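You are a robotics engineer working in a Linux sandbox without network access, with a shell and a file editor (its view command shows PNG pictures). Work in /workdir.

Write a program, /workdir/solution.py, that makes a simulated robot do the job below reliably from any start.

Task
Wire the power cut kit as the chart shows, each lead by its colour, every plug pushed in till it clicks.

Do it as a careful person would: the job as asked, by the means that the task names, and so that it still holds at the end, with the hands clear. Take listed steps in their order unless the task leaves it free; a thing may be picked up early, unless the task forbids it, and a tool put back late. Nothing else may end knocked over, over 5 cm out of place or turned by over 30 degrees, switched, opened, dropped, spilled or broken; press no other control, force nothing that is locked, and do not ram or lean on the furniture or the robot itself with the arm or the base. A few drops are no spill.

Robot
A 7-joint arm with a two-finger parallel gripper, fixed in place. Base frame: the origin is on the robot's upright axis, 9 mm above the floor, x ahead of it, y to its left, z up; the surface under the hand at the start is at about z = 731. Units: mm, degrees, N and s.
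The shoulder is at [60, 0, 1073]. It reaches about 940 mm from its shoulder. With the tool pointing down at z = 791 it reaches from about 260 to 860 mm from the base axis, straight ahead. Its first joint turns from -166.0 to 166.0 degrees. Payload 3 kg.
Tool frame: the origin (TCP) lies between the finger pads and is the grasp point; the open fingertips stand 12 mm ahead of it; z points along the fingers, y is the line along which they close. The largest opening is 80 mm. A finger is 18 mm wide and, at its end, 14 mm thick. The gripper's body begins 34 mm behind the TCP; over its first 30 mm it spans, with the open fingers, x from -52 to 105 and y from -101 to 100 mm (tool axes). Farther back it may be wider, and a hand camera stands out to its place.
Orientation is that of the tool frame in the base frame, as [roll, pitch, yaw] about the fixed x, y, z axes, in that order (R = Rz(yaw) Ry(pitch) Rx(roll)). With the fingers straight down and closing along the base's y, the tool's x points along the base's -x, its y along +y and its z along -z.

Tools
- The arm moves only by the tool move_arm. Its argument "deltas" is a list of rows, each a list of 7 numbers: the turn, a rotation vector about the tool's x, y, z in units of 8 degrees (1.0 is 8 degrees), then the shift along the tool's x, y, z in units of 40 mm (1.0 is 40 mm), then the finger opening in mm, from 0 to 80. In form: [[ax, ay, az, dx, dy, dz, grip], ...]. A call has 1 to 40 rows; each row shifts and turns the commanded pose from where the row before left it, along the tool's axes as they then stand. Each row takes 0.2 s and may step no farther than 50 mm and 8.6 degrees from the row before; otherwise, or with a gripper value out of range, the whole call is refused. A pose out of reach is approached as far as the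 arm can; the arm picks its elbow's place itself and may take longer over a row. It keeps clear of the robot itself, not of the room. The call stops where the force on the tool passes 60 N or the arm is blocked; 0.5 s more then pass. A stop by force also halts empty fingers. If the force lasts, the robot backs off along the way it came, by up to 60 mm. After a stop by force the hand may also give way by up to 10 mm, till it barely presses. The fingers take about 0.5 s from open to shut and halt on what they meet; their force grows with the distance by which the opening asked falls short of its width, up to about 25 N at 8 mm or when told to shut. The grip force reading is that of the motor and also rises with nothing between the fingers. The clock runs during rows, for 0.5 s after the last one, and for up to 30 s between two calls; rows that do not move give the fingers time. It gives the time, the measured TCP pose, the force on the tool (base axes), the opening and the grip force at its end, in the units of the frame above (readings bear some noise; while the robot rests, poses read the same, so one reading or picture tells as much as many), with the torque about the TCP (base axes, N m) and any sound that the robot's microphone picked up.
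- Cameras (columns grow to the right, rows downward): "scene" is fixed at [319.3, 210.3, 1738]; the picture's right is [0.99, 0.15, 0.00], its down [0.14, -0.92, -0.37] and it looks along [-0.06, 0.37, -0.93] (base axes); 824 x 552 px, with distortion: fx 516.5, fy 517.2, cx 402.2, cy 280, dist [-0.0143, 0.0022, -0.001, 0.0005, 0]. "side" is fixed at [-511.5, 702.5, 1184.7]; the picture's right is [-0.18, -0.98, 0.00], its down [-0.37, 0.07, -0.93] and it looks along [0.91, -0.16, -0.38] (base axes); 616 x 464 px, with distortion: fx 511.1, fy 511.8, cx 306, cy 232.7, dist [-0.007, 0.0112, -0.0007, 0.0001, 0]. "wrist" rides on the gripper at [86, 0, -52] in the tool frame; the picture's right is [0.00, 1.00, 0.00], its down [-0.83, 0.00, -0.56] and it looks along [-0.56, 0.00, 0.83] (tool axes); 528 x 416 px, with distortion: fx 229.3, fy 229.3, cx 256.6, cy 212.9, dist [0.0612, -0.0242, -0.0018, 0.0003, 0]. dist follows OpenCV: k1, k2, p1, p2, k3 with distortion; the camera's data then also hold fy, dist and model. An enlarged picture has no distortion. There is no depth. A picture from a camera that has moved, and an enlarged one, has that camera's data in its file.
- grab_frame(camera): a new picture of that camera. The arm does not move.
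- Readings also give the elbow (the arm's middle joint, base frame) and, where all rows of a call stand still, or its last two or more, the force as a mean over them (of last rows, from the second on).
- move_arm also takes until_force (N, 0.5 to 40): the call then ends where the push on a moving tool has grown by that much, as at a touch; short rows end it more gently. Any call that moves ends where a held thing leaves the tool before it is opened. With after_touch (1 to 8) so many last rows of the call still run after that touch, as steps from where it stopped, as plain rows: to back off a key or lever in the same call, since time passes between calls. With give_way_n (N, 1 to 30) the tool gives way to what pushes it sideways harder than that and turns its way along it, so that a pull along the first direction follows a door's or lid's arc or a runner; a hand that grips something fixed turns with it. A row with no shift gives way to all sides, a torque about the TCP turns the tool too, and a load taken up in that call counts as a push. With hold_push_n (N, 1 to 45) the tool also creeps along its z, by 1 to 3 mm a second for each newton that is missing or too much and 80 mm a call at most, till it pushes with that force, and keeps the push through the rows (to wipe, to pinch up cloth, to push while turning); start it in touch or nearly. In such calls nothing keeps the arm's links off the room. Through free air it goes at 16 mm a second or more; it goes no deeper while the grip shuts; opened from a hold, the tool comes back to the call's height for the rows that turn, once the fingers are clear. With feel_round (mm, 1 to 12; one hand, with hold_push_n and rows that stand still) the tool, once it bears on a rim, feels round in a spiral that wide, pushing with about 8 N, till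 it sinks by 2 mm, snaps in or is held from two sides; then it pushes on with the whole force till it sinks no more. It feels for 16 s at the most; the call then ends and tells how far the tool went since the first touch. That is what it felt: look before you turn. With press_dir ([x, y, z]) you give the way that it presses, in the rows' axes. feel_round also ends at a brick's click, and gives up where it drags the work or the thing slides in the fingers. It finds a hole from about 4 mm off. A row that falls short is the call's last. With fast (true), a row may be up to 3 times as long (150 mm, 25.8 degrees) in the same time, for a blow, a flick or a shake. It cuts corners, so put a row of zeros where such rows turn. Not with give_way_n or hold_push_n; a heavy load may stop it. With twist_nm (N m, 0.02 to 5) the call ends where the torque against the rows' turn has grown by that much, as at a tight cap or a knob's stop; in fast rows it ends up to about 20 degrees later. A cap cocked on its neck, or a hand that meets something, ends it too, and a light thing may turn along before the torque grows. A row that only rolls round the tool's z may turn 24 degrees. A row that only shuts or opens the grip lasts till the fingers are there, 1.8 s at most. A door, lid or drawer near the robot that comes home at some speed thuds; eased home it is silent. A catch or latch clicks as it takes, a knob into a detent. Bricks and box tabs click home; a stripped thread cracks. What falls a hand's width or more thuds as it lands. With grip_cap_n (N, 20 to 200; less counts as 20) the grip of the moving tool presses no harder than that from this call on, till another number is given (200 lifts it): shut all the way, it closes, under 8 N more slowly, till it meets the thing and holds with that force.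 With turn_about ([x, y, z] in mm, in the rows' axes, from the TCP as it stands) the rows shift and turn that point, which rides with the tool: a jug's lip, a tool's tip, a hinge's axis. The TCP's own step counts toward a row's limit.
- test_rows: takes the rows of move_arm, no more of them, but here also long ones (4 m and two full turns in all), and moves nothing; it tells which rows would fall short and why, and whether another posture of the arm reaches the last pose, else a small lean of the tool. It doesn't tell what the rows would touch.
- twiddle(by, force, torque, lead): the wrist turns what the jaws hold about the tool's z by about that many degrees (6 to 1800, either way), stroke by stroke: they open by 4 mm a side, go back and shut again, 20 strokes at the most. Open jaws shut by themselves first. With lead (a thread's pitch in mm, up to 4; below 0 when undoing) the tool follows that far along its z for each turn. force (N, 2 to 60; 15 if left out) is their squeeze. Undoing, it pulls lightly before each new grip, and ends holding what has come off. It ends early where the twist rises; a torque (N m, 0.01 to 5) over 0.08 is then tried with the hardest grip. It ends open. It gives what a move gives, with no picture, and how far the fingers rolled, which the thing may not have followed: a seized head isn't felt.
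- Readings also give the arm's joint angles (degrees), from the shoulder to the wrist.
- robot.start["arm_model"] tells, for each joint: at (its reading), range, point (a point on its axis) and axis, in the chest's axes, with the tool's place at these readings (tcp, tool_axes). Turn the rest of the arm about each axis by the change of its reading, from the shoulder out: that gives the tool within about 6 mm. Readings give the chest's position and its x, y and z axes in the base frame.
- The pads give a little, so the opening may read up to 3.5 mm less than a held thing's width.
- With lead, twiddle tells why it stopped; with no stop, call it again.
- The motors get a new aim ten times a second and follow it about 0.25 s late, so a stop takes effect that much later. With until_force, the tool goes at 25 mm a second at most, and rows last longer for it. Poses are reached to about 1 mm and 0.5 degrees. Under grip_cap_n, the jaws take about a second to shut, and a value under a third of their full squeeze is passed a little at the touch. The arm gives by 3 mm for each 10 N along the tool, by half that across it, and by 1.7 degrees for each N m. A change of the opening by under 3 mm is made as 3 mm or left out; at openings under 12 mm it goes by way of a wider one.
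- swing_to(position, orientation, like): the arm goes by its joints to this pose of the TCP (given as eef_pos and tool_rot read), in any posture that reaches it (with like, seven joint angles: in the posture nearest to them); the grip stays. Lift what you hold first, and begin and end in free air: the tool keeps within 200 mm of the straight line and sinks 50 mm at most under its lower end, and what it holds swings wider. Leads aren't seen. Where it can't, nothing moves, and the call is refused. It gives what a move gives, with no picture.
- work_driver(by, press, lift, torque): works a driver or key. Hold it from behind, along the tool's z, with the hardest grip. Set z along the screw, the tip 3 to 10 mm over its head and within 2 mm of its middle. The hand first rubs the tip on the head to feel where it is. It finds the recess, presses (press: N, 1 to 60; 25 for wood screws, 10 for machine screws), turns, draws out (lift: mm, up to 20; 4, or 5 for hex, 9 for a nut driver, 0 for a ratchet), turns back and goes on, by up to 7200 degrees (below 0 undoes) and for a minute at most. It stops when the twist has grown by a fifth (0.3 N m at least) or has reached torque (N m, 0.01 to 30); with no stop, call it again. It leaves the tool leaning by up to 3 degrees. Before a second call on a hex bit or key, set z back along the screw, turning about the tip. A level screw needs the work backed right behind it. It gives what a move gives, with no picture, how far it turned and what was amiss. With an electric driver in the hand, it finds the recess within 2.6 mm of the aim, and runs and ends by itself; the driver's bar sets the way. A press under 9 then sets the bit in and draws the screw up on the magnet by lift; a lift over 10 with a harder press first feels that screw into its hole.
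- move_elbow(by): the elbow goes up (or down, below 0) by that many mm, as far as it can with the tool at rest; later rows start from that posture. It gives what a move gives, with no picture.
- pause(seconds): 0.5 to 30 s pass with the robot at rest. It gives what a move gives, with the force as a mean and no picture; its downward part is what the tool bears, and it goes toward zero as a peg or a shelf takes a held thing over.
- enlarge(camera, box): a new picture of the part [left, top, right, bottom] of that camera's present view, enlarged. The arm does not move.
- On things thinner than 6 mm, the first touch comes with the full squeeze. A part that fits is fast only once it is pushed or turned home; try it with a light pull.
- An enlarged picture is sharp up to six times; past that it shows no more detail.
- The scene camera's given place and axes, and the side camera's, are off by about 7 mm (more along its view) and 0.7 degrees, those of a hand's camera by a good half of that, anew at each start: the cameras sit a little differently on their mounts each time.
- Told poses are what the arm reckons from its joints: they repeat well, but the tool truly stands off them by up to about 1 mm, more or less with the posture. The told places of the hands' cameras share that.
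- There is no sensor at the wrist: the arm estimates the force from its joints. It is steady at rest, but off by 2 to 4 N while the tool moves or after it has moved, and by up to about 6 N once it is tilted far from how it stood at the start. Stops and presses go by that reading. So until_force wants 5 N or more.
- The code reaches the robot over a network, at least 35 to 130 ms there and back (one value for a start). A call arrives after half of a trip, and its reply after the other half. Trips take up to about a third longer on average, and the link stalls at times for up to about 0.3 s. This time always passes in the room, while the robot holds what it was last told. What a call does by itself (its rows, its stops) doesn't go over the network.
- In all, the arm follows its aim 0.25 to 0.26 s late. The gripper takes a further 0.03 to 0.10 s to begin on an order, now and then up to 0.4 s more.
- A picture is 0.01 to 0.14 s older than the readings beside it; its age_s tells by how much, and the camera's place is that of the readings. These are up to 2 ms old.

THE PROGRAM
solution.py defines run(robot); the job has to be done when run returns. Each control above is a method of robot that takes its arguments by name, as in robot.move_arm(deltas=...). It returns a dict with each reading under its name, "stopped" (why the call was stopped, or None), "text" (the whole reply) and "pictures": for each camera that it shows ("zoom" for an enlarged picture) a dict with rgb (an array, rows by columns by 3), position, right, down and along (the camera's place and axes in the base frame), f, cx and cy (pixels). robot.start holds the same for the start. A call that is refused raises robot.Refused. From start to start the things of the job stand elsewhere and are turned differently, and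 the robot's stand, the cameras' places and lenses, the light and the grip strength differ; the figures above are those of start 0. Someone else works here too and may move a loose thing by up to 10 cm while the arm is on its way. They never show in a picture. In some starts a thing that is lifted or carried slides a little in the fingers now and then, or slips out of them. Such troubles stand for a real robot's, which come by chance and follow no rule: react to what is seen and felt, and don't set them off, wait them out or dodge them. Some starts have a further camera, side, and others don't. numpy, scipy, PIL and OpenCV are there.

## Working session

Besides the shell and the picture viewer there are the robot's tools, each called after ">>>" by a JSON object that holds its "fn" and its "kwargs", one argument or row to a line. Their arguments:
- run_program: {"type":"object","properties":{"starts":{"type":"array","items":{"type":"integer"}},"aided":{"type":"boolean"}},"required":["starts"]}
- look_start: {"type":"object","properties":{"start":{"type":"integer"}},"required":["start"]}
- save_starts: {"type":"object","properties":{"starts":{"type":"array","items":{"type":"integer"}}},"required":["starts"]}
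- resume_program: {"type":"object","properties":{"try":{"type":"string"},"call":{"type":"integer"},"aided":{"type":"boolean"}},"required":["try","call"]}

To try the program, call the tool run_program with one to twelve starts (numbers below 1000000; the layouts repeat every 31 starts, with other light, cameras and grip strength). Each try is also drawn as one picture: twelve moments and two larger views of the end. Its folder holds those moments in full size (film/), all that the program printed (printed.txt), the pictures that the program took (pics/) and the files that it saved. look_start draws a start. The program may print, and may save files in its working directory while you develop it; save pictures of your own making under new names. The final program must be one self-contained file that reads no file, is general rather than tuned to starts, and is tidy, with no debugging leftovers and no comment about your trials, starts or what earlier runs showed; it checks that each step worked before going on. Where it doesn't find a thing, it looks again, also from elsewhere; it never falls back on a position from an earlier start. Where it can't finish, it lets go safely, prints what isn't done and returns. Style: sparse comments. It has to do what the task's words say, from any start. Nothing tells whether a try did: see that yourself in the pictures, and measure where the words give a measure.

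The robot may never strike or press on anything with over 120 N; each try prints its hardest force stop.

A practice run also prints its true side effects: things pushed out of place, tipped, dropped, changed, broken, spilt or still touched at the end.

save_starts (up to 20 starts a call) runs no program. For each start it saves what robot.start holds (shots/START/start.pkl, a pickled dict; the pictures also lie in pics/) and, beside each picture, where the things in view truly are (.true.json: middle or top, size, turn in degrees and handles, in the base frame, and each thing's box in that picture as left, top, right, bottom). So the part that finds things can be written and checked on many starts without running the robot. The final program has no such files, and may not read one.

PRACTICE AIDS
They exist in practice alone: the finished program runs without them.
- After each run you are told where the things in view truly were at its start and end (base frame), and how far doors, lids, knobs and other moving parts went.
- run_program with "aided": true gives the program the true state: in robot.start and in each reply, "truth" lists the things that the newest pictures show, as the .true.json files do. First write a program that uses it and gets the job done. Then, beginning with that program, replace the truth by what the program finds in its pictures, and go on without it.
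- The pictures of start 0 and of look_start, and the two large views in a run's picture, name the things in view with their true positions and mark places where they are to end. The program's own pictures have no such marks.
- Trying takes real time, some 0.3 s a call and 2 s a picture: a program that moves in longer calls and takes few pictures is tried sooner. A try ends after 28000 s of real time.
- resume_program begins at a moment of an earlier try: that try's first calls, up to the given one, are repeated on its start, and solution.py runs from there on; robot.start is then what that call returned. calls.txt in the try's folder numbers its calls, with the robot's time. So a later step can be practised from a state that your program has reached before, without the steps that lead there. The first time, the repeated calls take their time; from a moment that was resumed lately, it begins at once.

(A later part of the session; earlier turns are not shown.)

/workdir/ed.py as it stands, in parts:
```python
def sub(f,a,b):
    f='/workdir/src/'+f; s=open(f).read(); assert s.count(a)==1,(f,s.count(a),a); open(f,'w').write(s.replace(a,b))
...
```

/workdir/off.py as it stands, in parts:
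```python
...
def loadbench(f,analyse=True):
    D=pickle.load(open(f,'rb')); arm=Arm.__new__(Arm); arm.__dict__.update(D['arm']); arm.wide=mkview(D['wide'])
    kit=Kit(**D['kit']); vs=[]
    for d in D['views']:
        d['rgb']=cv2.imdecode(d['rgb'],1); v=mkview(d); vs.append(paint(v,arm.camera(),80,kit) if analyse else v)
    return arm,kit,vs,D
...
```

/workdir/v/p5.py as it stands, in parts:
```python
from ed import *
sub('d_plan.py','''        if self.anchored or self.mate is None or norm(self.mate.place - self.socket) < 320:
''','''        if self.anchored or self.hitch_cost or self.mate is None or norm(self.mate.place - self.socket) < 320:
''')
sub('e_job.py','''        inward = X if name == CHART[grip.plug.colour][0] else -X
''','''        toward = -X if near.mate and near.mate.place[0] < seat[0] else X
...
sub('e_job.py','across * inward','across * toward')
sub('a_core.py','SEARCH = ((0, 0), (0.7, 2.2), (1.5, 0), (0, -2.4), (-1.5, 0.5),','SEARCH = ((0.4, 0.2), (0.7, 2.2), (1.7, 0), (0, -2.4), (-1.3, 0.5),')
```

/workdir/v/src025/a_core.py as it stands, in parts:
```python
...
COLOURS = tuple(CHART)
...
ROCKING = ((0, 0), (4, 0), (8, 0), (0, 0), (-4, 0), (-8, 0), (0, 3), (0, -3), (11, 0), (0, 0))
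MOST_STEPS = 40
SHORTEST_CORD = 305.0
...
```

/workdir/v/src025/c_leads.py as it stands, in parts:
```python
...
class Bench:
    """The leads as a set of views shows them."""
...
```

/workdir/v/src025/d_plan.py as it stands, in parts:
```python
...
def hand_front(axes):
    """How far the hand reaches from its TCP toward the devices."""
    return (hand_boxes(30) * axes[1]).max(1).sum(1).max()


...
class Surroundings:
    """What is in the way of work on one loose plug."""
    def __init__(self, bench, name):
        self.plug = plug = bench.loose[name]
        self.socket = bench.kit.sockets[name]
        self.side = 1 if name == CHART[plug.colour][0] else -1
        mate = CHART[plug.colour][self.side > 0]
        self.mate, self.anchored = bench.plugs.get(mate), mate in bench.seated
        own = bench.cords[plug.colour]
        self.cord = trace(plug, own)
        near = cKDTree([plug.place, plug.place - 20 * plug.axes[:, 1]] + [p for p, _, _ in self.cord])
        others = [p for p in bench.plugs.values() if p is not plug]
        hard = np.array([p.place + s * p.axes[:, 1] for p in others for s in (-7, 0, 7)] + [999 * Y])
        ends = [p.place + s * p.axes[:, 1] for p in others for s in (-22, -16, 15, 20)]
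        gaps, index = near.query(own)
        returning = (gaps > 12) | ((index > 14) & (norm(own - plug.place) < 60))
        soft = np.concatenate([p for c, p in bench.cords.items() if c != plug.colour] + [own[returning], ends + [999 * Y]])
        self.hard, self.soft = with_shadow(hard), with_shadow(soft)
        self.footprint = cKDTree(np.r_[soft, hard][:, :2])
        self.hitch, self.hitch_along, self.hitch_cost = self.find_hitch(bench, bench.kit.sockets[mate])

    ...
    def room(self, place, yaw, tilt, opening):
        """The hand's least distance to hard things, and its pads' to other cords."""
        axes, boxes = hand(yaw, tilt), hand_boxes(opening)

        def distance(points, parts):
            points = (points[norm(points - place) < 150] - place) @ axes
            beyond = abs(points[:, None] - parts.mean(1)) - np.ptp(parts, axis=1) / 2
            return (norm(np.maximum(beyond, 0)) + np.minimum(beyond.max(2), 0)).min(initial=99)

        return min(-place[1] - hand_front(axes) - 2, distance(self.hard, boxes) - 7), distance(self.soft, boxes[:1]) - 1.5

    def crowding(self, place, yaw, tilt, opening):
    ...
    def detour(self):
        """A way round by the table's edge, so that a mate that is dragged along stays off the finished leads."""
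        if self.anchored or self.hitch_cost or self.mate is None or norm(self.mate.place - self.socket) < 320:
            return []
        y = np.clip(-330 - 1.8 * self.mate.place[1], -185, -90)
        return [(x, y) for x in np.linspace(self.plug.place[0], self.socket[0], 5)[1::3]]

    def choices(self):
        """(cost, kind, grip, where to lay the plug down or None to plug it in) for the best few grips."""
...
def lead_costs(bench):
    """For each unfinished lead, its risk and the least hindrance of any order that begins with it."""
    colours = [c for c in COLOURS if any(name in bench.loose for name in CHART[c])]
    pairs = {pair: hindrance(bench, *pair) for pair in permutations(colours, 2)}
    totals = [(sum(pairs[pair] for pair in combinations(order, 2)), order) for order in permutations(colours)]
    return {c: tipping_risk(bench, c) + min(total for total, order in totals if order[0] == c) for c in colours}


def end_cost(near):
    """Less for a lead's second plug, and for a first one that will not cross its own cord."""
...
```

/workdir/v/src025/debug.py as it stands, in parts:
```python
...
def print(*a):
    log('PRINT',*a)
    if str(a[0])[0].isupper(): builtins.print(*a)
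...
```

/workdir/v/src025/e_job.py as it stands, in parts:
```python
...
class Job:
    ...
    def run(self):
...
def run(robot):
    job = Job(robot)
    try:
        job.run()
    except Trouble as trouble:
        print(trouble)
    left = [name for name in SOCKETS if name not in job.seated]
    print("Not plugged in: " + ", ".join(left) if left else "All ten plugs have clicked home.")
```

```bash
cd /workdir && cat > v/p40.py <<'EOF'
from ed import sub
sub('a_core.py','MOST_STEPS = 40','MOST_STEPS = 60')
sub('e_job.py','''        job.run()
    except Trouble as trouble:''','''        job.run()
    except (Trouble, robot.Refused) as trouble:''')
sub('d_plan.py','''        soft = np.concatenate([p for c, p in bench.cords.items() if c != plug.colour] + [own[returning], ends + [999 * Y]])
''','''        cords = [points for colour, points in bench.cords.items() if colour != plug.colour]
        soft = np.concatenate(cords + [own[returning], ends + [999 * Y]])
''')
sub('d_plan.py','''        return min(-place[1] - hand_front(axes) - 2, distance(self.hard, boxes) - 7), distance(self.soft, boxes[:1]) - 1.5
''','''        devices = -place[1] - hand_front(axes) - 2
        return min(devices, distance(self.hard, boxes) - 7), distance(self.soft, boxes[:1]) - 1.5
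''')
EOF
PYTHONPATH=. python3 v/p40.py; ./build.sh; python3 v/unused.py | head -4; cat off.py; cat > t17.py <<'EOF'
from off import *
import traceback
for s in sys.argv[1:]:
    d,n=s.split(':'); arm,kit,vs,D=loadbench(f'runs/{d}/bench{int(n):02d}.pkl')
    keep=[dict(v.layers) for v in vs]
    for gone in [('yellow',),('white','blue'),COLOURS]:
        for v,k in zip(vs,keep):
            v.layers=dict(k)
            for c in gone:
                l=k[c].copy(); l[...,0]=-30000; v.layers[c]=l
        try:
            b=Bench(vs,kit,D['seated']); LC=lead_costs(b)
            for nm in b.loose:
                S=Surroundings(b,nm); S.choices(); end_cost(S); S.detour()
            print(s,gone,'ok',len(b.loose),len(b.seated),b.hidden)
        except Exception: print(s,gone); traceback.print_exc()
EOF
python3 t17.py 025_start236:1 025_start236:12 025_start236:25
```

```text
unused []
attrs set()
long []
["# Each lead's left and right socket.", "# Where to try for a socket: toward the lead's other end, and upward.", '# Pitch and yaw by which a plug that sticks halfway is rocked.', '# ---------------------------------------------------------------- finding the sockets', '# ---------------------------------------------------------------- finding the leads', "# Hue, the hue's leeway and the least saturation.", '# ---------------------------------------------------------------- choosing what to do', '# A plug slides out from under other cords only if it is drawn low and straight.', '# ---------------------------------------------------------------- the job']
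import glob,pickle,json,sys,time
exec(''.join(open(f).read() for f in sorted(glob.glob('/workdir/src/[a-z]_*.py'))))
from mont import mont
np.set_printoptions(precision=2,suppress=True,linewidth=200)
def mkview(d):
    v=View.__new__(View); v.__dict__.update(d); return v
def loadrun(f):
    D=pickle.load(open(f,'rb')); arm=Arm.__new__(Arm); arm.__dict__.update(D['arm']); arm.wide=mkview(D['wide'])
    for k in ('hub','sock','survey'): D[k]=[mkview(d).settle(arm.mount,arm.origin,arm.axes) for d in D[k]]
    return arm,D
def true_plugs(arm,truth):
    out=[]
    for t in truth:
        if 'plug' in t['name']:
            g=turn(Z,t['yaw'])@Y@arm.axes
            if g[1]<0: g=-g
            out.append((t['name'].split()[0],(np.array(t['centre'])-arm.origin)@arm.axes,g,t['size']))
    return out
PAL=dict(yellow=(0,255,255),red=(0,0,255),white=(255,255,255),blue=(255,120,0),green=(0,200,0))
def drawmap(cords,plugs,label='',truth=(),k=1.0):
    im=np.zeros((int(370*k),int(1000*k),3),np.uint8)
    P=lambda p:(int((p[0]+500)*k),int((70-p[1])*k))
    cv2.line(im,P((-500,0)),P((500,0)),(90,90,90))
    for c,L in cords.items():
        for p in L: cv2.circle(im,P(p),1,PAL[c],-1); cv2.circle(im,P((p[0],p[2]+4)),0,PAL[c],-1)
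    for p in plugs:
        q=p.points(np.array([[-1,-1,0],[-1,1,0],[0,1.8,0],[1,1,0],[1,-1,0]]))
        cv2.polylines(im,[np.array([P(a) for a in q])],True,PAL[p.colour])
    cv2.putText(im,label,(3,20),0,.6,(255,0,255),2)
    return im
def loadbench(f,analyse=True):
    D=pickle.load(open(f,'rb')); arm=Arm.__new__(Arm); arm.__dict__.update(D['arm']); arm.wide=mkview(D['wide'])
    kit=Kit(**D['kit']); vs=[]
    for d in D['views']:
        d['rgb']=cv2.imdecode(d['rgb'],1); v=mkview(d); vs.append(paint(v,arm.camera(),80,kit) if analyse else v)
    return arm,kit,vs,D
def savedmap(f,k=1.0):
    D=pickle.load(open(f,'rb'))
    P=[Plug(**p) for p in D['loose'].values()]+[Plug([c for c in CHART if n in CHART[c]][0],D['kit']['sockets'][n]-12*Y,0) for n in D['seated']]
    return drawmap(D['cords'],P,f.split('/')[-2]+' '+f[-6:-4],k=k)
025_start236:1 ('yellow',) ok 8 0 {'solar panel', 'hub solar'}
025_start236:1 ('white', 'blue') ok 6 0 {'router', 'hub router', 'standby lamp', 'hub lamp'}
025_start236:1 ('yellow', 'red', 'white', 'blue', 'green') ok 0 0 {'hub battery', 'hub solar', 'hub radio', 'weather radio', 'router', 'solar panel', 'standby lamp', 'hub router', 'battery pack', 'hub lamp'}
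025_start236:12 ('yellow',) ok 2 7 {'hub solar'}
025_start236:12 ('white', 'blue') ok 1 7 {'router', 'hub router'}
025_start236:12 ('yellow', 'red', 'white', 'blue', 'green') ok 0 7 {'router', 'hub router', 'hub solar'}
025_start236:25 ('yellow',) ok 2 8 set()
025_start236:25 ('white', 'blue') ok 0 8 {'router', 'hub router'}
025_start236:25 ('yellow', 'red', 'white', 'blue', 'green') ok 0 8 {'router', 'hub router'}
```

```bash
cd /workdir && rm -rf v/src026 && cp -r src v/src026 && grep -c debug solution.py; wc -l solution.py
```

```text
0
1349 solution.py
```

>>> {"fn": "run_program", "kwargs": {
  "starts": [310,311,312,313,314,315,316,317,318,319,320,321]
}}

```text
start 310: the program ran to its end; ended at 844 s after 646 calls; force stops 0; side effects: none; picture: runs/026_start310/film.png
truly, at the start (base frame, mm): yellow lead middle [210.0, 512.0, 733.0]; yellow plug middle [171.0, 588.0, 737.0], turned -20.0 degrees; yellow plug middle [274.0, 618.0, 737.0], turned -17.0 degrees; red lead middle [8.0, 711.0, 733.0]; red plug middle [26.0, 776.0, 737.0], turned -73.0 degrees; red plug middle [127.0, 762.0, 737.0], turned -49.0 degrees; white lead middle [377.0, 452.0, 736.0]; white plug middle [379.0, 553.0, 737.0], turned -30.0 degrees; white plug middle [468.0, 515.0, 737.0], turned -32.0 degrees; blue lead middle [361.0, 454.0, 735.0]; blue plug middle [294.0, 548.0, 737.0], turned 0.0 degrees; blue plug middle [451.0, 543.0, 737.0], turned -20.0 degrees; green lead middle [465.0, 334.0, 733.0]; green plug middle [497.0, 437.0, 737.0], turned -60.0 degrees; green plug middle [590.0, 321.0, 736.0], turned -68.0 degrees
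truly, at the end (base frame, mm): yellow lead middle [192.0, 641.0, 755.0]; yellow plug middle [151.0, 765.0, 771.0], turned -33.0 degrees; yellow plug middle [320.0, 655.0, 770.0], turned -33.0 degrees; red lead middle [249.0, 594.0, 753.0]; red plug middle [241.0, 706.0, 771.0], turned -33.0 degrees; red plug middle [355.0, 632.0, 770.0], turned -33.0 degrees; white lead middle [415.0, 491.0, 756.0]; white plug middle [390.0, 610.0, 770.0], turned -33.0 degrees; white plug middle [522.0, 524.0, 771.0], turned -33.0 degrees; blue lead middle [461.0, 463.0, 754.0]; blue plug middle [426.0, 587.0, 770.0], turned -32.0 degrees; blue plug middle [579.0, 487.0, 770.0], turned -33.0 degrees; green lead middle [519.0, 439.0, 757.0]; green plug middle [461.0, 564.0, 771.0], turned -33.0 degrees; green plug middle [658.0, 438.0, 768.0], turned -34.0 degrees
All ten plugs have clicked home.

start 311: the program ran to its end; ended at 637 s after 476 calls; force stops 0; side effects: none; picture: runs/026_start311/film.png
truly, at the start (base frame, mm): yellow lead middle [256.0, 537.0, 744.0]; yellow plug middle [248.0, 668.0, 747.0], turned -9.0 degrees; yellow plug middle [318.0, 576.0, 747.0], turned 1.0 degrees; red lead middle [24.0, 670.0, 744.0]; red plug middle [69.0, 774.0, 747.0], turned -54.0 degrees; red plug middle [109.0, 696.0, 747.0], turned -28.0 degrees; white lead middle [410.0, 423.0, 746.0]; white plug middle [451.0, 514.0, 747.0], turned -67.0 degrees; white plug middle [518.0, 436.0, 747.0], turned -41.0 degrees; blue lead middle [406.0, 469.0, 744.0]; blue plug middle [369.0, 574.0, 747.0], turned -14.0 degrees; blue plug middle [489.0, 543.0, 747.0], turned -14.0 degrees; green lead middle [726.0, 293.0, 744.0]; green plug middle [712.0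, 386.0, 747.0], turned -39.0 degrees; green plug middle [838.0, 354.0, 748.0], turned -38.0 degrees
truly, at the end (base frame, mm): yellow lead middle [264.0, 673.0, 763.0]; yellow plug middle [228.0, 800.0, 779.0], turned -36.0 degrees; yellow plug middle [395.0, 673.0, 778.0], turned -37.0 degrees; red lead middle [318.0, 620.0, 761.0]; red plug middle [315.0, 733.0, 779.0], turned -36.0 degrees; red plug middle [427.0, 650.0, 779.0], turned -36.0 degrees; white lead middle [479.0, 511.0, 762.0]; white plug middle [458.0, 627.0, 779.0], turned -36.0 degrees; white plug middle [585.0, 535.0, 779.0], turned -36.0 degrees; blue lead middle [514.0, 484.0, 764.0]; blue plug middle [490.0, 604.0, 779.0], turned -36.0 degrees; blue plug middle [641.0, 494.0, 779.0], turned -36.0 degrees; green lead middle [571.0, 449.0, 769.0]; green plug middle [521.0, 581.0, 779.0], turned -36.0 degrees; green plug middle [708.0, 435.0, 782.0], turned -36.0 degrees
All ten plugs have clicked home.

start 312: the program ran to its end; ended at 860 s after 610 calls; force stops 0; side effects: none; picture: runs/026_start312/film.png
truly, at the start (base frame, mm): yellow lead middle [271.0, 598.0, 746.0]; yellow plug middle [253.0, 695.0, 749.0], turned -36.0 degrees; yellow plug middle [357.0, 668.0, 749.0], turned -6.0 degrees; red lead middle [31.0, 600.0, 734.0]; red plug middle [51.0, 729.0, 749.0], turned -18.0 degrees; red plug middle [129.0, 601.0, 751.0], turned -46.0 degrees; white lead middle [585.0, 408.0, 746.0]; white plug middle [639.0, 524.0, 749.0], turned -44.0 degrees; white plug middle [668.0, 412.0, 749.0], turned -38.0 degrees; blue lead middle [480.0, 412.0, 746.0]; blue plug middle [464.0, 521.0, 749.0], turned -9.0 degrees; blue plug middle [512.0, 479.0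, 749.0], turned 24.0 degrees; green lead middle [740.0, 243.0, 746.0]; green plug middle [673.0, 305.0, 749.0], turned 21.0 degrees; green plug middle [743.0, 354.0, 749.0], turned 19.0 degrees
truly, at the end (base frame, mm): yellow lead middle [265.0, 655.0, 766.0]; yellow plug middle [229.0, 780.0, 781.0], turned -35.0 degrees; yellow plug middle [397.0, 655.0, 781.0], turned -36.0 degrees; red lead middle [319.0, 603.0, 762.0]; red plug middle [317.0, 714.0, 781.0], turned -36.0 degrees; red plug middle [429.0, 632.0, 780.0], turned -36.0 degrees; white lead middle [472.0, 496.0, 766.0]; white plug middle [461.0, 609.0, 781.0], turned -36.0 degrees; white plug middle [589.0, 518.0, 781.0], turned -36.0 degrees; blue lead middle [519.0, 467.0, 761.0]; blue plug middle [493.0, 586.0, 781.0], turned -35.0 degrees; blue plug middle [644.0, 477.0, 781.0], turned -36.0 degrees; green lead middle [582.0, 435.0, 768.0]; green plug middle [525.0, 563.0, 781.0], turned -35.0 degrees; green plug middle [718.0, 422.0, 780.0], turned -37.0 degrees
All ten plugs have clicked home.

start 313: the program ran to its end; ended at 854 s after 601 calls; force stops 0; side effects: none; picture: runs/026_start313/film.png
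truly, at the start (base frame, mm): yellow lead middle [434.0, 498.0, 735.0]; yellow plug middle [519.0, 570.0, 738.0], turned -83.0 degrees; yellow plug middle [533.0, 447.0, 738.0], turned -83.0 degrees; red lead middle [248.0, 720.0, 735.0]; red plug middle [326.0, 792.0, 738.0], turned -78.0 degrees; red plug middle [352.0, 693.0, 738.0], turned -77.0 degrees; white lead middle [609.0, 278.0, 735.0]; white plug middle [643.0, 382.0, 738.0], turned -47.0 degrees; white plug middle [705.0, 308.0, 738.0], turned -44.0 degrees; blue lead middle [495.0, 405.0, 736.0]; blue plug middle [485.0, 508.0, 738.0], turned -36.0 degrees; blue plug middle [617.0, 444.0, 738.0], turned -46.0 degrees; green lead middle [624.0, 271.0, 736.0]; green plug middle [726.0, 330.0, 738.0], turned -114.0 degrees; green plug middle [699.0, 202.0, 739.0], turned -74.0 degrees
truly, at the end (base frame, mm): yellow lead middle [456.0, 610.0, 755.0]; yellow plug middle [466.0, 740.0, 770.0], turned -56.0 degrees; yellow plug middle [579.0, 567.0, 770.0], turned -57.0 degrees; red lead middle [489.0, 541.0, 751.0]; red plug middle [525.0, 649.0, 770.0], turned -57.0 degrees; red plug middle [601.0, 534.0, 770.0], turned -57.0 degrees; white lead middle [594.0, 386.0, 754.0]; white plug middle [623.0, 501.0, 770.0], turned -56.0 degrees; white plug middle [711.0, 370.0, 770.0], turned -56.0 degrees; blue lead middle [627.0, 345.0, 754.0]; blue plug middle [646.0, 467.0, 770.0], turned -56.0 degrees; blue plug middle [749.0, 313.0, 770.0], turned -57.0 degrees; green lead middle [668.0, 293.0, 756.0]; green plug middle [668.0, 434.0, 770.0], turned -56.0 degrees; green plug middle [791.0, 236.0, 775.0], turned -58.0 degrees
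All ten plugs have clicked home.

start 314: the program ran to its end; ended at 742 s after 544 calls; force stops 0; side effects: none; picture: runs/026_start314/film.png
truly, at the start (base frame, mm): yellow lead middle [323.0, 467.0, 753.0]; yellow plug middle [311.0, 599.0, 754.0], turned -38.0 degrees; yellow plug middle [458.0, 449.0, 754.0], turned -66.0 degrees; red lead middle [249.0, 565.0, 751.0]; red plug middle [240.0, 676.0, 754.0], turned -29.0 degrees; red plug middle [348.0, 616.0, 754.0], turned -29.0 degrees; white lead middle [462.0, 345.0, 751.0]; white plug middle [534.0, 430.0, 754.0], turned -74.0 degrees; white plug middle [568.0, 311.0, 754.0], turned -74.0 degrees; blue lead middle [514.0, 393.0, 752.0]; blue plug middle [519.0, 521.0, 754.0], turned -30.0 degrees; blue plug middle [643.0, 379.0, 754.0], turned -70.0 degrees; green lead middle [748.0, 27.0, 751.0]; green plug middle [708.0, 133.0, 754.0], turned 2.0 degrees; green plug middle [799.0, 105.0, 754.0], turned 4.0 degrees
truly, at the end (base frame, mm): yellow lead middle [430.0, 544.0, 770.0]; yellow plug middle [422.0, 677.0, 787.0], turned -49.0 degrees; yellow plug middle [555.0, 518.0, 787.0], turned -50.0 degrees; red lead middle [468.0, 483.0, 768.0]; red plug middle [491.0, 593.0, 786.0], turned -50.0 degrees; red plug middle [581.0, 488.0, 787.0], turned -50.0 degrees; white lead middle [591.0, 341.0, 770.0]; white plug middle [607.0, 457.0, 787.0], turned -50.0 degrees; white plug middle [709.0, 338.0, 787.0], turned -50.0 degrees; blue lead middle [628.0, 304.0, 769.0]; blue plug middle [632.0, 426.0, 788.0], turned -49.0 degrees; blue plug middle [753.0, 286.0, 787.0], turned -50.0 degrees; green lead middle [679.0, 259.0, 777.0]; green plug middle [658.0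, 396.0, 787.0], turned -49.0 degrees; green plug middle [812.0, 215.0, 787.0], turned -50.0 degrees
All ten plugs have clicked home.

start 315: the program ran to its end; ended at 680 s after 515 calls; force stops 0; side effects: none; picture: runs/026_start315/film.png
truly, at the start (base frame, mm): yellow lead middle [326.0, 374.0, 743.0]; yellow plug middle [329.0, 467.0, 746.0], turned -53.0 degrees; yellow plug middle [465.0, 388.0, 746.0], turned -75.0 degrees; red lead middle [204.0, 684.0, 743.0]; red plug middle [287.0, 791.0, 746.0], turned -58.0 degrees; red plug middle [294.0, 638.0, 746.0], turned -71.0 degrees; white lead middle [504.0, 233.0, 743.0]; white plug middle [576.0, 300.0, 746.0], turned -74.0 degrees; white plug middle [588.0, 266.0, 746.0], turned -44.0 degrees; blue lead middle [456.0, 324.0, 743.0]; blue plug middle [406.0, 416.0, 747.0], turned -34.0 degrees; blue plug middle [528.0, 411.0, 746.0], turned -1.0 degrees; green lead middle [588.0, 89.0, 743.0]; green plug middle [633.0, 197.0, 746.0], turned -58.0 degrees; green plug middle [711.0, 48.0, 746.0], turned -84.0 degrees
truly, at the end (base frame, mm): yellow lead middle [352.0, 551.0, 764.0]; yellow plug middle [353.0, 681.0, 780.0], turned -51.0 degrees; yellow plug middle [479.0, 525.0, 780.0], turned -52.0 degrees; red lead middle [392.0, 488.0, 763.0]; red plug middle [420.0, 598.0, 780.0], turned -51.0 degrees; red plug middle [505.0, 492.0, 780.0], turned -51.0 degrees; white lead middle [525.0, 337.0, 759.0]; white plug middle [532.0, 459.0, 780.0], turned -51.0 degrees; white plug middle [630.0, 337.0, 780.0], turned -51.0 degrees; blue lead middle [549.0, 305.0, 761.0]; blue plug middle [558.0, 426.0, 781.0], turned -51.0 degrees; blue plug middle [673.0,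 284.0, 780.0], turned -52.0 degrees; green lead middle [598.0, 255.0, 764.0]; green plug middle [584.0, 393.0, 780.0], turned -50.0 degrees; green plug middle [726.0, 212.0, 782.0], turned -53.0 degrees
All ten plugs have clicked home.

start 316: the program ran to its end; ended at 691 s after 516 calls; force stops 0; side effects: none; picture: runs/026_start316/film.png
truly, at the start (base frame, mm): yellow lead middle [380.0, 336.0, 733.0]; yellow plug middle [343.0, 442.0, 737.0], turned -11.0 degrees; yellow plug middle [491.0, 398.0, 737.0], turned -30.0 degrees; red lead middle [171.0, 672.0, 733.0]; red plug middle [251.0, 673.0, 737.0], turned -129.0 degrees; red plug middle [268.0, 633.0, 737.0], turned -91.0 degrees; white lead middle [475.0, 164.0, 730.0]; white plug middle [469.0, 267.0, 737.0], turned -37.0 degrees; white plug middle [595.0, 206.0, 737.0], turned -49.0 degrees; blue lead middle [469.0, 365.0, 735.0]; blue plug middle [452.0, 504.0, 737.0], turned -15.0 degrees; blue plug middle [585.0, 353.0, 737.0], turned -36.0 degrees; green lead middle [664.0, 26.0, 734.0]; green plug middle [639.0, 138.0, 737.0], turned -6.0 degrees; green plug middle [737.0, 96.0, 737.0], turned -12.0 degrees
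truly, at the end (base frame, mm): yellow lead middle [370.0, 558.0, 753.0]; yellow plug middle [376.0, 685.0, 769.0], turned -52.0 degrees; yellow plug middle [499.0, 522.0, 770.0], turned -54.0 degrees; red lead middle [411.0, 492.0, 750.0]; red plug middle [440.0, 599.0, 770.0], turned -53.0 degrees; red plug middle [524.0, 490.0, 769.0], turned -53.0 degrees; white lead middle [526.0, 342.0, 753.0]; white plug middle [548.0, 457.0, 769.0], turned -52.0 degrees; white plug middle [644.0, 333.0, 770.0], turned -53.0 degrees; blue lead middle [561.0, 308.0, 754.0]; blue plug middle [573.0, 425.0, 769.0], turned -53.0 degrees; blue plug middle [685.0, 278.0, 770.0], turned -54.0 degrees; green lead middle [605.0, 253.0, 762.0]; green plug middle [598.0, 392.0, 770.0], turned -51.0 degrees; green plug middle [734.0, 204.0, 774.0], turned -53.0 degrees
All ten plugs have clicked home.

start 317: the program ran to its end; ended at 829 s after 583 calls; force stops 0; side effects: none; picture: runs/026_start317/film.png
truly, at the start (base frame, mm): yellow lead middle [152.0, 612.0, 751.0]; yellow plug middle [212.0, 719.0, 750.0], turned -56.0 degrees; yellow plug middle [247.0, 569.0, 751.0], turned -106.0 degrees; red lead middle [132.0, 628.0, 749.0]; red plug middle [143.0, 724.0, 750.0], turned -61.0 degrees; red plug middle [255.0, 651.0, 750.0], turned -41.0 degrees; white lead middle [511.0, 381.0, 749.0]; white plug middle [495.0, 509.0, 750.0], turned -7.0 degrees; white plug middle [627.0, 392.0, 750.0], turned -67.0 degrees; blue lead middle [314.0, 528.0, 747.0]; blue plug middle [314.0, 626.0, 750.0], turned -40.0 degrees; blue plug middle [423.0, 580.0, 750.0], turned -41.0 degrees; green lead middle [526.0, 323.0, 748.0]; green plug middle [538.0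, 427.0, 750.0], turned -58.0 degrees; green plug middle [652.0, 331.0, 750.0], turned -56.0 degrees
truly, at the end (base frame, mm): yellow lead middle [262.0, 658.0, 773.0]; yellow plug middle [214.0, 785.0, 782.0], turned -33.0 degrees; yellow plug middle [386.0, 667.0, 783.0], turned -34.0 degrees; red lead middle [310.0, 611.0, 763.0]; red plug middle [304.0, 722.0, 782.0], turned -33.0 degrees; red plug middle [419.0, 646.0, 781.0], turned -33.0 degrees; white lead middle [472.0, 507.0, 766.0]; white plug middle [452.0, 624.0, 782.0], turned -33.0 degrees; white plug middle [583.0, 538.0, 782.0], turned -34.0 degrees; blue lead middle [516.0, 481.0, 768.0]; blue plug middle [485.0, 602.0, 782.0], turned -33.0 degrees; blue plug middle [640.0, 499.0, 782.0], turned -33.0 degrees; green lead middle [576.0, 454.0, 769.0]; green plug middle [518.0, 580.0, 782.0], turned -33.0 degrees; green plug middle [715.0, 447.0, 782.0], turned -36.0 degrees
All ten plugs have clicked home.

start 318: the program ran to its end; ended at 702 s after 505 calls; force stops 0; side effects: none; picture: runs/026_start318/film.png
truly, at the start (base frame, mm): yellow lead middle [176.0, 581.0, 750.0]; yellow plug middle [209.0, 698.0, 753.0], turned -34.0 degrees; yellow plug middle [263.0, 599.0, 753.0], turned -21.0 degrees; red lead middle [133.0, 713.0, 750.0]; red plug middle [135.0, 832.0, 753.0], turned -17.0 degrees; red plug middle [233.0, 745.0, 753.0], turned -37.0 degrees; white lead middle [352.0, 383.0, 749.0]; white plug middle [404.0, 497.0, 753.0], turned -51.0 degrees; white plug middle [449.0, 364.0, 753.0], turned -34.0 degrees; blue lead middle [381.0, 447.0, 751.0]; blue plug middle [336.0, 564.0, 753.0], turned -13.0 degrees; blue plug middle [511.0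, 482.0, 753.0], turned -50.0 degrees; green lead middle [559.0, 223.0, 750.0]; green plug middle [539.0, 344.0, 753.0], turned -24.0 degrees; green plug middle [661.0, 264.0, 753.0], turned -22.0 degrees
truly, at the end (base frame, mm): yellow lead middle [262.0, 650.0, 771.0]; yellow plug middle [241.0, 776.0, 784.0], turned -41.0 degrees; yellow plug middle [395.0, 635.0, 784.0], turned -42.0 degrees; red lead middle [312.0, 591.0, 765.0]; red plug middle [321.0, 701.0, 784.0], turned -42.0 degrees; red plug middle [425.0, 609.0, 784.0], turned -42.0 degrees; white lead middle [450.0, 471.0, 767.0]; white plug middle [454.0, 583.0, 784.0], turned -42.0 degrees; white plug middle [572.0, 479.0, 784.0], turned -42.0 degrees; blue lead middle [497.0, 433.0, 767.0]; blue plug middle [483.0, 557.0, 784.0], turned -42.0 degrees; blue plug middle [623.0, 433.0, 784.0], turned -43.0 degrees; green lead middle [547.0, 396.0, 775.0]; green plug middle [512.0, 531.0, 784.0], turned -42.0 degrees; green plug middle [683.0, 369.0, 789.0], turned -44.0 degrees
All ten plugs have clicked home.

start 319: the program ran to its end; ended at 614 s after 469 calls; force stops 0; side effects: none; picture: runs/026_start319/film.png
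truly, at the start (base frame, mm): yellow lead middle [189.0, 646.0, 744.0]; yellow plug middle [213.0, 782.0, 747.0], turned -23.0 degrees; yellow plug middle [300.0, 620.0, 747.0], turned -55.0 degrees; red lead middle [52.0, 701.0, 744.0]; red plug middle [74.0, 810.0, 747.0], turned -21.0 degrees; red plug middle [137.0, 745.0, 747.0], turned -34.0 degrees; white lead middle [410.0, 441.0, 745.0]; white plug middle [388.0, 551.0, 747.0], turned -17.0 degrees; white plug middle [483.0, 513.0, 747.0], turned -8.0 degrees; blue lead middle [328.0, 447.0, 744.0]; blue plug middle [347.0, 547.0, 747.0], turned -46.0 degrees; blue plug middle [441.0, 482.0, 747.0], turned -45.0 degrees; green lead middle [538.0, 333.0, 744.0]; green plug middle [579.0, 404.0, 747.0], turned -83.0 degrees; green plug middle [664.0, 335.0, 747.0], turned -66.0 degrees
truly, at the end (base frame, mm): yellow lead middle [237.0, 668.0, 763.0]; yellow plug middle [216.0, 795.0, 781.0], turned -41.0 degrees; yellow plug middle [368.0, 661.0, 781.0], turned -42.0 degrees; red lead middle [287.0, 613.0, 760.0]; red plug middle [297.0, 723.0, 781.0], turned -41.0 degrees; red plug middle [399.0, 633.0, 781.0], turned -41.0 degrees; white lead middle [445.0, 480.0, 764.0]; white plug middle [431.0, 606.0, 781.0], turned -41.0 degrees; white plug middle [549.0, 502.0, 781.0], turned -41.0 degrees; blue lead middle [468.0, 461.0, 765.0]; blue plug middle [462.0, 579.0, 781.0], turned -41.0 degrees; blue plug middle [600.0, 458.0, 781.0], turned -42.0 degrees; green lead middle [531.0, 418.0, 771.0]; green plug middle [493.0, 551.0, 781.0], turned -41.0 degrees; green plug middle [668.0, 397.0, 780.0], turned -42.0 degrees
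All ten plugs have clicked home.

start 320: the program ran to its end; ended at 700 s after 507 calls; force stops 0; side effects: none; picture: runs/026_start320/film.png
truly, at the start (base frame, mm): yellow lead middle [450.0, 437.0, 748.0]; yellow plug middle [506.0, 534.0, 750.0], turned -64.0 degrees; yellow plug middle [561.0, 423.0, 750.0], turned -65.0 degrees; red lead middle [341.0, 475.0, 747.0]; red plug middle [333.0, 572.0, 750.0], turned -42.0 degrees; red plug middle [412.0, 550.0, 751.0], turned -5.0 degrees; white lead middle [558.0, 226.0, 747.0]; white plug middle [565.0, 336.0, 750.0], turned -29.0 degrees; white plug middle [618.0, 289.0, 750.0], turned -7.0 degrees; blue lead middle [496.0, 415.0, 747.0]; blue plug middle [545.0, 516.0, 750.0], turned -58.0 degrees; blue plug middle [608.0, 409.0, 750.0], turned -61.0 degrees; green lead middle [680.0, 112.0, 747.0]; green plug middle [734.0, 216.0, 750.0], turned -64.0 degrees; green plug middle [796.0, 75.0, 751.0], turned -75.0 degrees
truly, at the end (base frame, mm): yellow lead middle [448.0, 560.0, 767.0]; yellow plug middle [448.0, 690.0, 783.0], turned -50.0 degrees; yellow plug middle [574.0, 530.0, 784.0], turned -52.0 degrees; red lead middle [488.0, 494.0, 764.0]; red plug middle [514.0, 605.0, 782.0], turned -51.0 degrees; red plug middle [600.0, 498.0, 783.0], turned -51.0 degrees; white lead middle [607.0, 350.0, 765.0]; white plug middle [626.0, 466.0, 783.0], turned -51.0 degrees; white plug middle [724.0, 344.0, 783.0], turned -51.0 degrees; blue lead middle [642.0, 309.0, 770.0]; blue plug middle [651.0, 435.0, 783.0], turned -51.0 degrees; blue plug middle [767.0, 291.0, 783.0], turned -52.0 degrees; green lead middle [688.0, 265.0, 772.0]; green plug middle [677.0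, 402.0, 783.0], turned -51.0 degrees; green plug middle [819.0, 219.0, 786.0], turned -54.0 degrees
All ten plugs have clicked home.

start 321: the program ran to its end; ended at 1174 s after 907 calls; force stops 1, the hardest at 82 N; side effects: none; picture: runs/026_start321/film.png
truly, at the start (base frame, mm): yellow lead middle [430.0, 371.0, 747.0]; yellow plug middle [400.0, 463.0, 750.0], turned -33.0 degrees; yellow plug middle [545.0, 440.0, 750.0], turned -37.0 degrees; red lead middle [360.0, 530.0, 747.0]; red plug middle [344.0, 647.0, 750.0], turned -40.0 degrees; red plug middle [495.0, 540.0, 750.0], turned -54.0 degrees; white lead middle [574.0, 268.0, 748.0]; white plug middle [658.0, 334.0, 750.0], turned -105.0 degrees; white plug middle [666.0, 223.0, 750.0], turned -58.0 degrees; blue lead middle [534.0, 234.0, 747.0]; blue plug middle [482.0, 329.0, 750.0], turned 3.0 degrees; blue plug middle [618.0, 320.0, 750.0], turned -6.0 degrees; green lead middle [746.0, 21.0, 747.0]; green plug middle [762.0, 137.0, 750.0], turned -47.0 degrees; green plug middle [876.0, 14.0, 751.0], turned -61.0 degrees
truly, at the end (base frame, mm): yellow lead middle [466.0, 478.0, 767.0]; yellow plug middle [476.0, 610.0, 784.0], turned -56.0 degrees; yellow plug middle [589.0, 441.0, 784.0], turned -56.0 degrees; red lead middle [500.0, 413.0, 765.0]; red plug middle [536.0, 520.0, 783.0], turned -56.0 degrees; red plug middle [612.0, 407.0, 783.0], turned -57.0 degrees; white lead middle [645.0, 237.0, 768.0]; white plug middle [634.0, 371.0, 783.0], turned -55.0 degrees; white plug middle [723.0, 241.0, 784.0], turned -54.0 degrees; blue lead middle [642.0, 213.0, 767.0]; blue plug middle [658.0, 338.0, 784.0], turned 33.0 degrees; blue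 plug middle [759.0, 184.0, 784.0], turned -56.0 degrees; green lead middle [678.0, 164.0, 771.0]; green plug middle [681.0, 302.0, 784.0], turned -54.0 degrees; green plug middle [805.0, 109.0, 787.0], turned -58.0 degrees
the fingers met something
the blue lead is not between the fingers
the lead caught on something
the lead caught on something
the lead caught on something
the lead caught on something
All ten plugs have clicked home.
```

View /workdir/runs/026_start321/film.png

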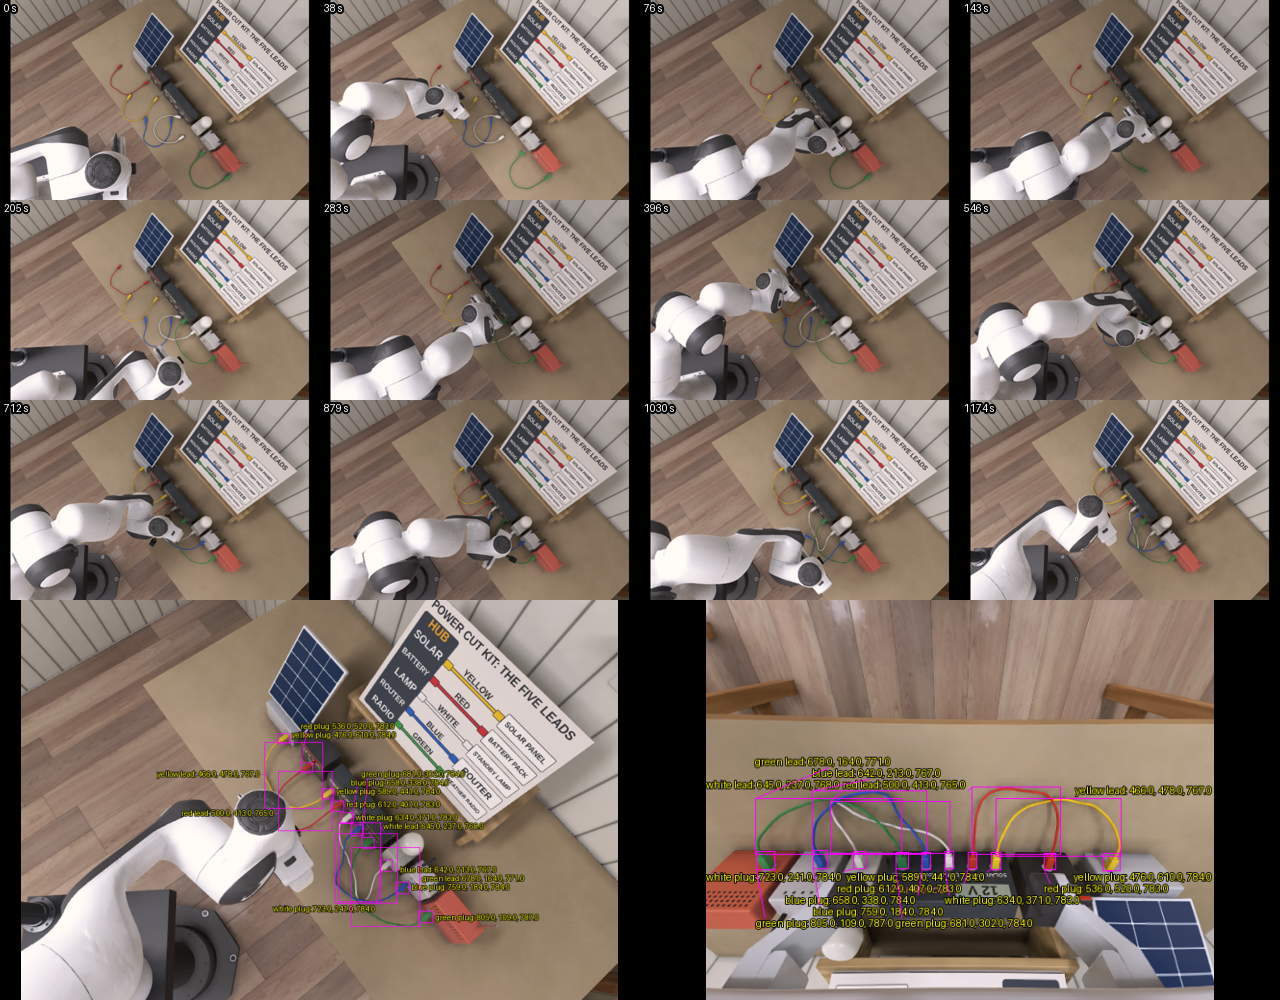

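```bash
cd /workdir/runs/026_start321 && ls; ls pics | wc -l; ls pics | tail -5; ls film; head -c 600 calls.txt; grep -n -i "stop\|force" calls.txt | grep -v until_force | head -20
```

```text
calls.txt
film
film.png
pics
printed.txt
solution.py
526
960_zoom.png
962_zoom.json
962_zoom.png
964_zoom.json
964_zoom.png
00_0s.png
01_38s.png
02_76s.png
03_143s.png
04_205s.png
05_283s.png
06_396s.png
07_546s.png
08_712s.png
09_879s.png
10_1030s.png
11_1174s.png
1 2.3 s move_arm
2 2.4 s grab_frame
3 3.9 s move_arm
4 3.9 s grab_frame
5 5.4 s move_arm
6 5.5 s grab_frame
7 7.0 s move_arm
8 7.0 s grab_frame
9 8.4 s move_arm
10 8.5 s grab_frame
11 9.4 s move_arm
12 9.5 s grab_frame
13 11.1 s move_arm
14 11.1 s grab_frame
15 12.5 s move_arm
16 12.6 s grab_frame
17 13.9 s move_arm
18 14.0 s grab_frame
19 15.1 s move_arm
20 15.2 s grab_frame
21 18.1 s test_rows
22 19.7 s move_arm
23 19.8 s grab_frame
24 21.2 s move_arm
25 21.3 s grab_frame
26 22.8 s move_arm
27 22.8 s grab_frame
28 24.3 s move_arm
29 24.4 s grab_frame
30 25.9 s move_arm
31 25.9 s grab_frame
3
```

```bash
cd /workdir && cp solution.py v/final026.py && ./build.sh src/debug.py && cat summ.py seg.sh
```

```text
# summ.py 016 ... : one line per try
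import sys,glob,re
AB={'solar panel':'yL','hub solar':'yR','battery pack':'rL','hub battery':'rR','hub lamp':'wL','standby lamp':'wR','hub router':'bL','router':'bR','hub radio':'gL','weather radio':'gR'}
for r in sys.argv[1:]:
  for d in sorted(glob.glob(f'runs/{r}*' if '_' not in r else f'runs/{r}'),key=lambda d:int(d.split('start')[1])):
    out=[]; n=0; t=''
    for l in open(d+'/log.txt'):
        if l.startswith('BENCH'):
            n=l.split()[1]
            if l.split()[2]!='9': out.append('(v%s,%s)'%(l.split()[2],int(l.split()[4])+int(l.split()[6])))
        if l.startswith('CHOSE'):
            nm=re.match(r'CHOSE (.*?) (yellow|red|white|blue|green) ',l).group(1); c=re.search(r'CORD(\d+)',l)
            out.append(' %s:%s%s'%(n,AB[nm],('D' if re.search(r' H[123]\d',l) else 'C')+c.group(1) if c else 'T' if 'REST' in l else ''))
        if l.startswith('PUSH'): out.append('+' if 'True' in l else '-')
        if 'pop' in l: out.append('!POP')
        if 'thud' in l: out.append('!thud')
        if 'passed its limit' in l: out.append('!FORCE')
        if l.startswith('CHECKED'): out.append(' chk'+l.split()[1])
        if 'SWING' in l: out.append('~')
        elif l.startswith('   #'): t=l.split()[1]
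        if 'out of reach' in l and out and out[-1]!='!short': out.append('!short')
        if l.startswith('PRINT'):
            m=l[6:].strip()
            for k,v in {'did not go':'!nogo','caught':'!snag','slipped':'!slip','has moved':'!moved','not between':'!empty','met something':'!met','sits badly':'!bad','no other place':'!noplace','blocked':'!blocked','All ten':' OK'}.items():
                if k in m: m=v
            out.append(m if m[0] in '! ' else ' <'+m+'>')
    print(d.split('start')[1]+'>',''.join(out),t)
#!/bin/sh
# seg.sh run n : log after BENCH n
awk -v n=$2 '/^BENCH/{p=($2==n)} /^survey/{p=0} p' runs/$1/log.txt | sed -E "s/\{'until_force': ([0-9]+)\}/u\1/; s/ +/ /g; s/\[ /[/g; s/ [0-9]+s / /" | cut -c1-${3:-190}
```

>>> {"fn": "run_program", "kwargs": {
  "starts": [321,352,329,336]
}}

```text
start 321: the program ran to its end; ended at 637 s after 470 calls; force stops 0; side effects: none; picture: runs/027_start321/film.png
truly, at the start (base frame, mm): yellow lead middle [430.0, 371.0, 747.0]; yellow plug middle [400.0, 463.0, 750.0], turned -33.0 degrees; yellow plug middle [545.0, 440.0, 750.0], turned -37.0 degrees; red lead middle [360.0, 530.0, 747.0]; red plug middle [344.0, 647.0, 750.0], turned -40.0 degrees; red plug middle [495.0, 540.0, 750.0], turned -54.0 degrees; white lead middle [574.0, 268.0, 748.0]; white plug middle [658.0, 334.0, 750.0], turned -105.0 degrees; white plug middle [666.0, 223.0, 750.0], turned -58.0 degrees; blue lead middle [534.0, 234.0, 747.0]; blue plug middle [482.0, 329.0, 750.0], turned 3.0 degrees; blue plug middle [618.0, 320.0, 750.0], turned -6.0 degrees; green lead middle [746.0, 21.0, 747.0]; green plug middle [762.0, 137.0, 750.0], turned -47.0 degrees; green plug middle [876.0, 14.0,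 751.0], turned -61.0 degrees
truly, at the end (base frame, mm): yellow lead middle [465.0, 480.0, 767.0]; yellow plug middle [476.0, 609.0, 784.0], turned -56.0 degrees; yellow plug middle [589.0, 441.0, 783.0], turned -56.0 degrees; red lead middle [500.0, 413.0, 765.0]; red plug middle [536.0, 520.0, 784.0], turned -56.0 degrees; red plug middle [612.0, 407.0, 783.0], turned -56.0 degrees; white lead middle [614.0, 255.0, 764.0]; white plug middle [635.0, 372.0, 784.0], turned -56.0 degrees; white plug middle [723.0, 242.0, 783.0], turned -55.0 degrees; blue lead middle [636.0, 220.0, 768.0]; blue plug middle [658.0, 338.0, 784.0], turned -56.0 degrees; blue plug middle [760.0, 185.0, 784.0], turned -57.0 degrees; green lead middle [680.0, 165.0, 771.0]; green plug middle [681.0, 303.0, 784.0], turned -55.0 degrees; green plug middle [805.0, 109.0, 787.0], turned -57.0 degrees
All ten plugs have clicked home.

start 352: the program ran to its end; ended at 621 s after 467 calls; force stops 0; side effects: none; picture: runs/027_start352/film.png
truly, at the start (base frame, mm): yellow lead middle [430.0, 367.0, 747.0]; yellow plug middle [399.0, 452.0, 750.0], turned -36.0 degrees; yellow plug middle [546.0, 441.0, 750.0], turned -38.0 degrees; red lead middle [361.0, 529.0, 747.0]; red plug middle [344.0, 646.0, 750.0], turned -40.0 degrees; red plug middle [495.0, 540.0, 750.0], turned -53.0 degrees; white lead middle [572.0, 268.0, 748.0]; white plug middle [658.0, 334.0, 750.0], turned -105.0 degrees; white plug middle [661.0, 223.0, 750.0], turned -57.0 degrees; blue lead middle [535.0, 234.0, 747.0]; blue plug middle [481.0, 328.0, 750.0], turned 4.0 degrees; blue plug middle [618.0, 319.0, 750.0], turned -5.0 degrees; green lead middle [747.0, 21.0, 747.0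]; green plug middle [762.0, 137.0, 750.0], turned -49.0 degrees; green plug middle [876.0, 14.0, 751.0], turned -60.0 degrees
truly, at the end (base frame, mm): yellow lead middle [465.0, 479.0, 768.0]; yellow plug middle [476.0, 609.0, 784.0], turned -56.0 degrees; yellow plug middle [589.0, 441.0, 784.0], turned -57.0 degrees; red lead middle [500.0, 413.0, 766.0]; red plug middle [536.0, 520.0, 784.0], turned -56.0 degrees; red plug middle [612.0, 407.0, 784.0], turned -56.0 degrees; white lead middle [614.0, 253.0, 764.0]; white plug middle [635.0, 372.0, 783.0], turned -56.0 degrees; white plug middle [723.0, 242.0, 784.0], turned -56.0 degrees; blue lead middle [635.0, 221.0, 766.0]; blue plug middle [658.0, 338.0, 784.0], turned -56.0 degrees; blue plug middle [759.0, 185.0, 784.0], turned -59.0 degrees; green lead middle [680.0, 165.0, 770.0]; green plug middle [681.0, 303.0, 784.0], turned -55.0 degrees; green plug middle [805.0, 109.0, 787.0], turned -59.0 degrees
All ten plugs have clicked home.

start 329: the program ran to its end; ended at 992 s after 751 calls; force stops 0; side effects: none; picture: runs/027_start329/film.png
truly, at the start (base frame, mm): yellow lead middle [336.0, 360.0, 750.0]; yellow plug middle [355.0, 436.0, 751.0], turned -58.0 degrees; yellow plug middle [460.0, 381.0, 752.0], turned -72.0 degrees; red lead middle [169.0, 655.0, 748.0]; red plug middle [198.0, 788.0, 751.0], turned -42.0 degrees; red plug middle [290.0, 604.0, 751.0], turned -79.0 degrees; white lead middle [506.0, 227.0, 748.0]; white plug middle [514.0, 308.0, 751.0], turned -49.0 degrees; white plug middle [557.0, 310.0, 751.0], turned 10.0 degrees; blue lead middle [329.0, 374.0, 749.0]; blue plug middle [398.0, 464.0, 751.0], turned -68.0 degrees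; blue plug middle [434.0, 348.0, 752.0], turned -70.0 degrees; green lead middle [641.0, 98.0, 748.0]; green plug middle [603.0, 201.0, 751.0], turned 0.0 degrees; green plug middle [699.0, 181.0, 752.0], turned -1.0 degrees
truly, at the end (base frame, mm): yellow lead middle [305.0, 570.0, 768.0]; yellow plug middle [304.0, 700.0, 783.0], turned -51.0 degrees; yellow plug middle [432.0, 537.0, 783.0], turned -52.0 degrees; red lead middle [344.0, 505.0, 763.0]; red plug middle [370.0, 614.0, 783.0], turned -51.0 degrees; red plug middle [457.0, 506.0, 783.0], turned -51.0 degrees; white lead middle [460.0, 369.0, 763.0]; white plug middle [481.0, 475.0, 782.0], turned -52.0 degrees; white plug middle [580.0, 353.0, 783.0], turned -51.0 degrees; blue lead middle [500.0, 346.0, 768.0]; blue plug middle [506.0, 444.0, 784.0], turned -130.0 degrees; blue plug middle [622.0, 299.0, 783.0], turned -54.0 degrees; green lead middle [545.0, 277.0, 768.0]; green plug middle [531.0, 412.0, 783.0], turned -49.0 degrees; green plug middle [671.0, 226.0, 788.0], turned -56.0 degrees
All ten plugs have clicked home.

start 336: the program ran to its end; ended at 756 s after 545 calls; force stops 0; side effects: none; picture: runs/027_start336/film.png
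truly, at the start (base frame, mm): yellow lead middle [361.0, 369.0, 742.0]; yellow plug middle [319.0, 475.0, 745.0], turned -13.0 degrees; yellow plug middle [453.0, 440.0, 744.0], turned -16.0 degrees; red lead middle [141.0, 586.0, 741.0]; red plug middle [140.0, 692.0, 744.0], turned -39.0 degrees; red plug middle [261.0, 619.0, 744.0], turned -53.0 degrees; white lead middle [495.0, 241.0, 742.0]; white plug middle [483.0, 346.0, 744.0], turned -24.0 degrees; white plug middle [575.0, 310.0, 744.0], turned -25.0 degrees; blue lead middle [298.0, 478.0, 741.0]; blue plug middle [370.0, 586.0, 744.0], turned -66.0 degrees; blue plug middle [392.0, 439.0, 744.0], turned -73.0 degrees; green lead middle [576.0, 236.0, 741.0]; green plug middle [549.0, 345.0, 744.0], turned -20.0 degrees; green plug middle [666.0, 302.0, 744.0], turned -20.0 degrees
truly, at the end (base frame, mm): yellow lead middle [287.0, 566.0, 757.0]; yellow plug middle [257.0, 698.0, 776.0], turned -40.0 degrees; yellow plug middle [410.0, 561.0, 776.0], turned -42.0 degrees; red lead middle [318.0, 534.0, 761.0]; red plug middle [337.0, 625.0, 776.0], turned -41.0 degrees; red plug middle [440.0, 534.0, 777.0], turned -42.0 degrees; white lead middle [473.0, 389.0, 758.0]; white plug middle [470.0, 507.0, 776.0], turned -41.0 degrees; white plug middle [588.0, 404.0, 777.0], turned -42.0 degrees; blue lead middle [518.0, 354.0, 764.0]; blue plug middle [501.0, 481.0, 777.0], turned -41.0 degrees; blue plug middle [640.0, 358.0, 776.0], turned -42.0 degrees; green lead middle [567.0, 320.0, 766.0]; green plug middle [531.0, 454.0, 777.0], turned -41.0 degrees; green plug middle [703.0, 296.0, 779.0], turned -44.0 degrees
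All ten plugs have clicked home.
```

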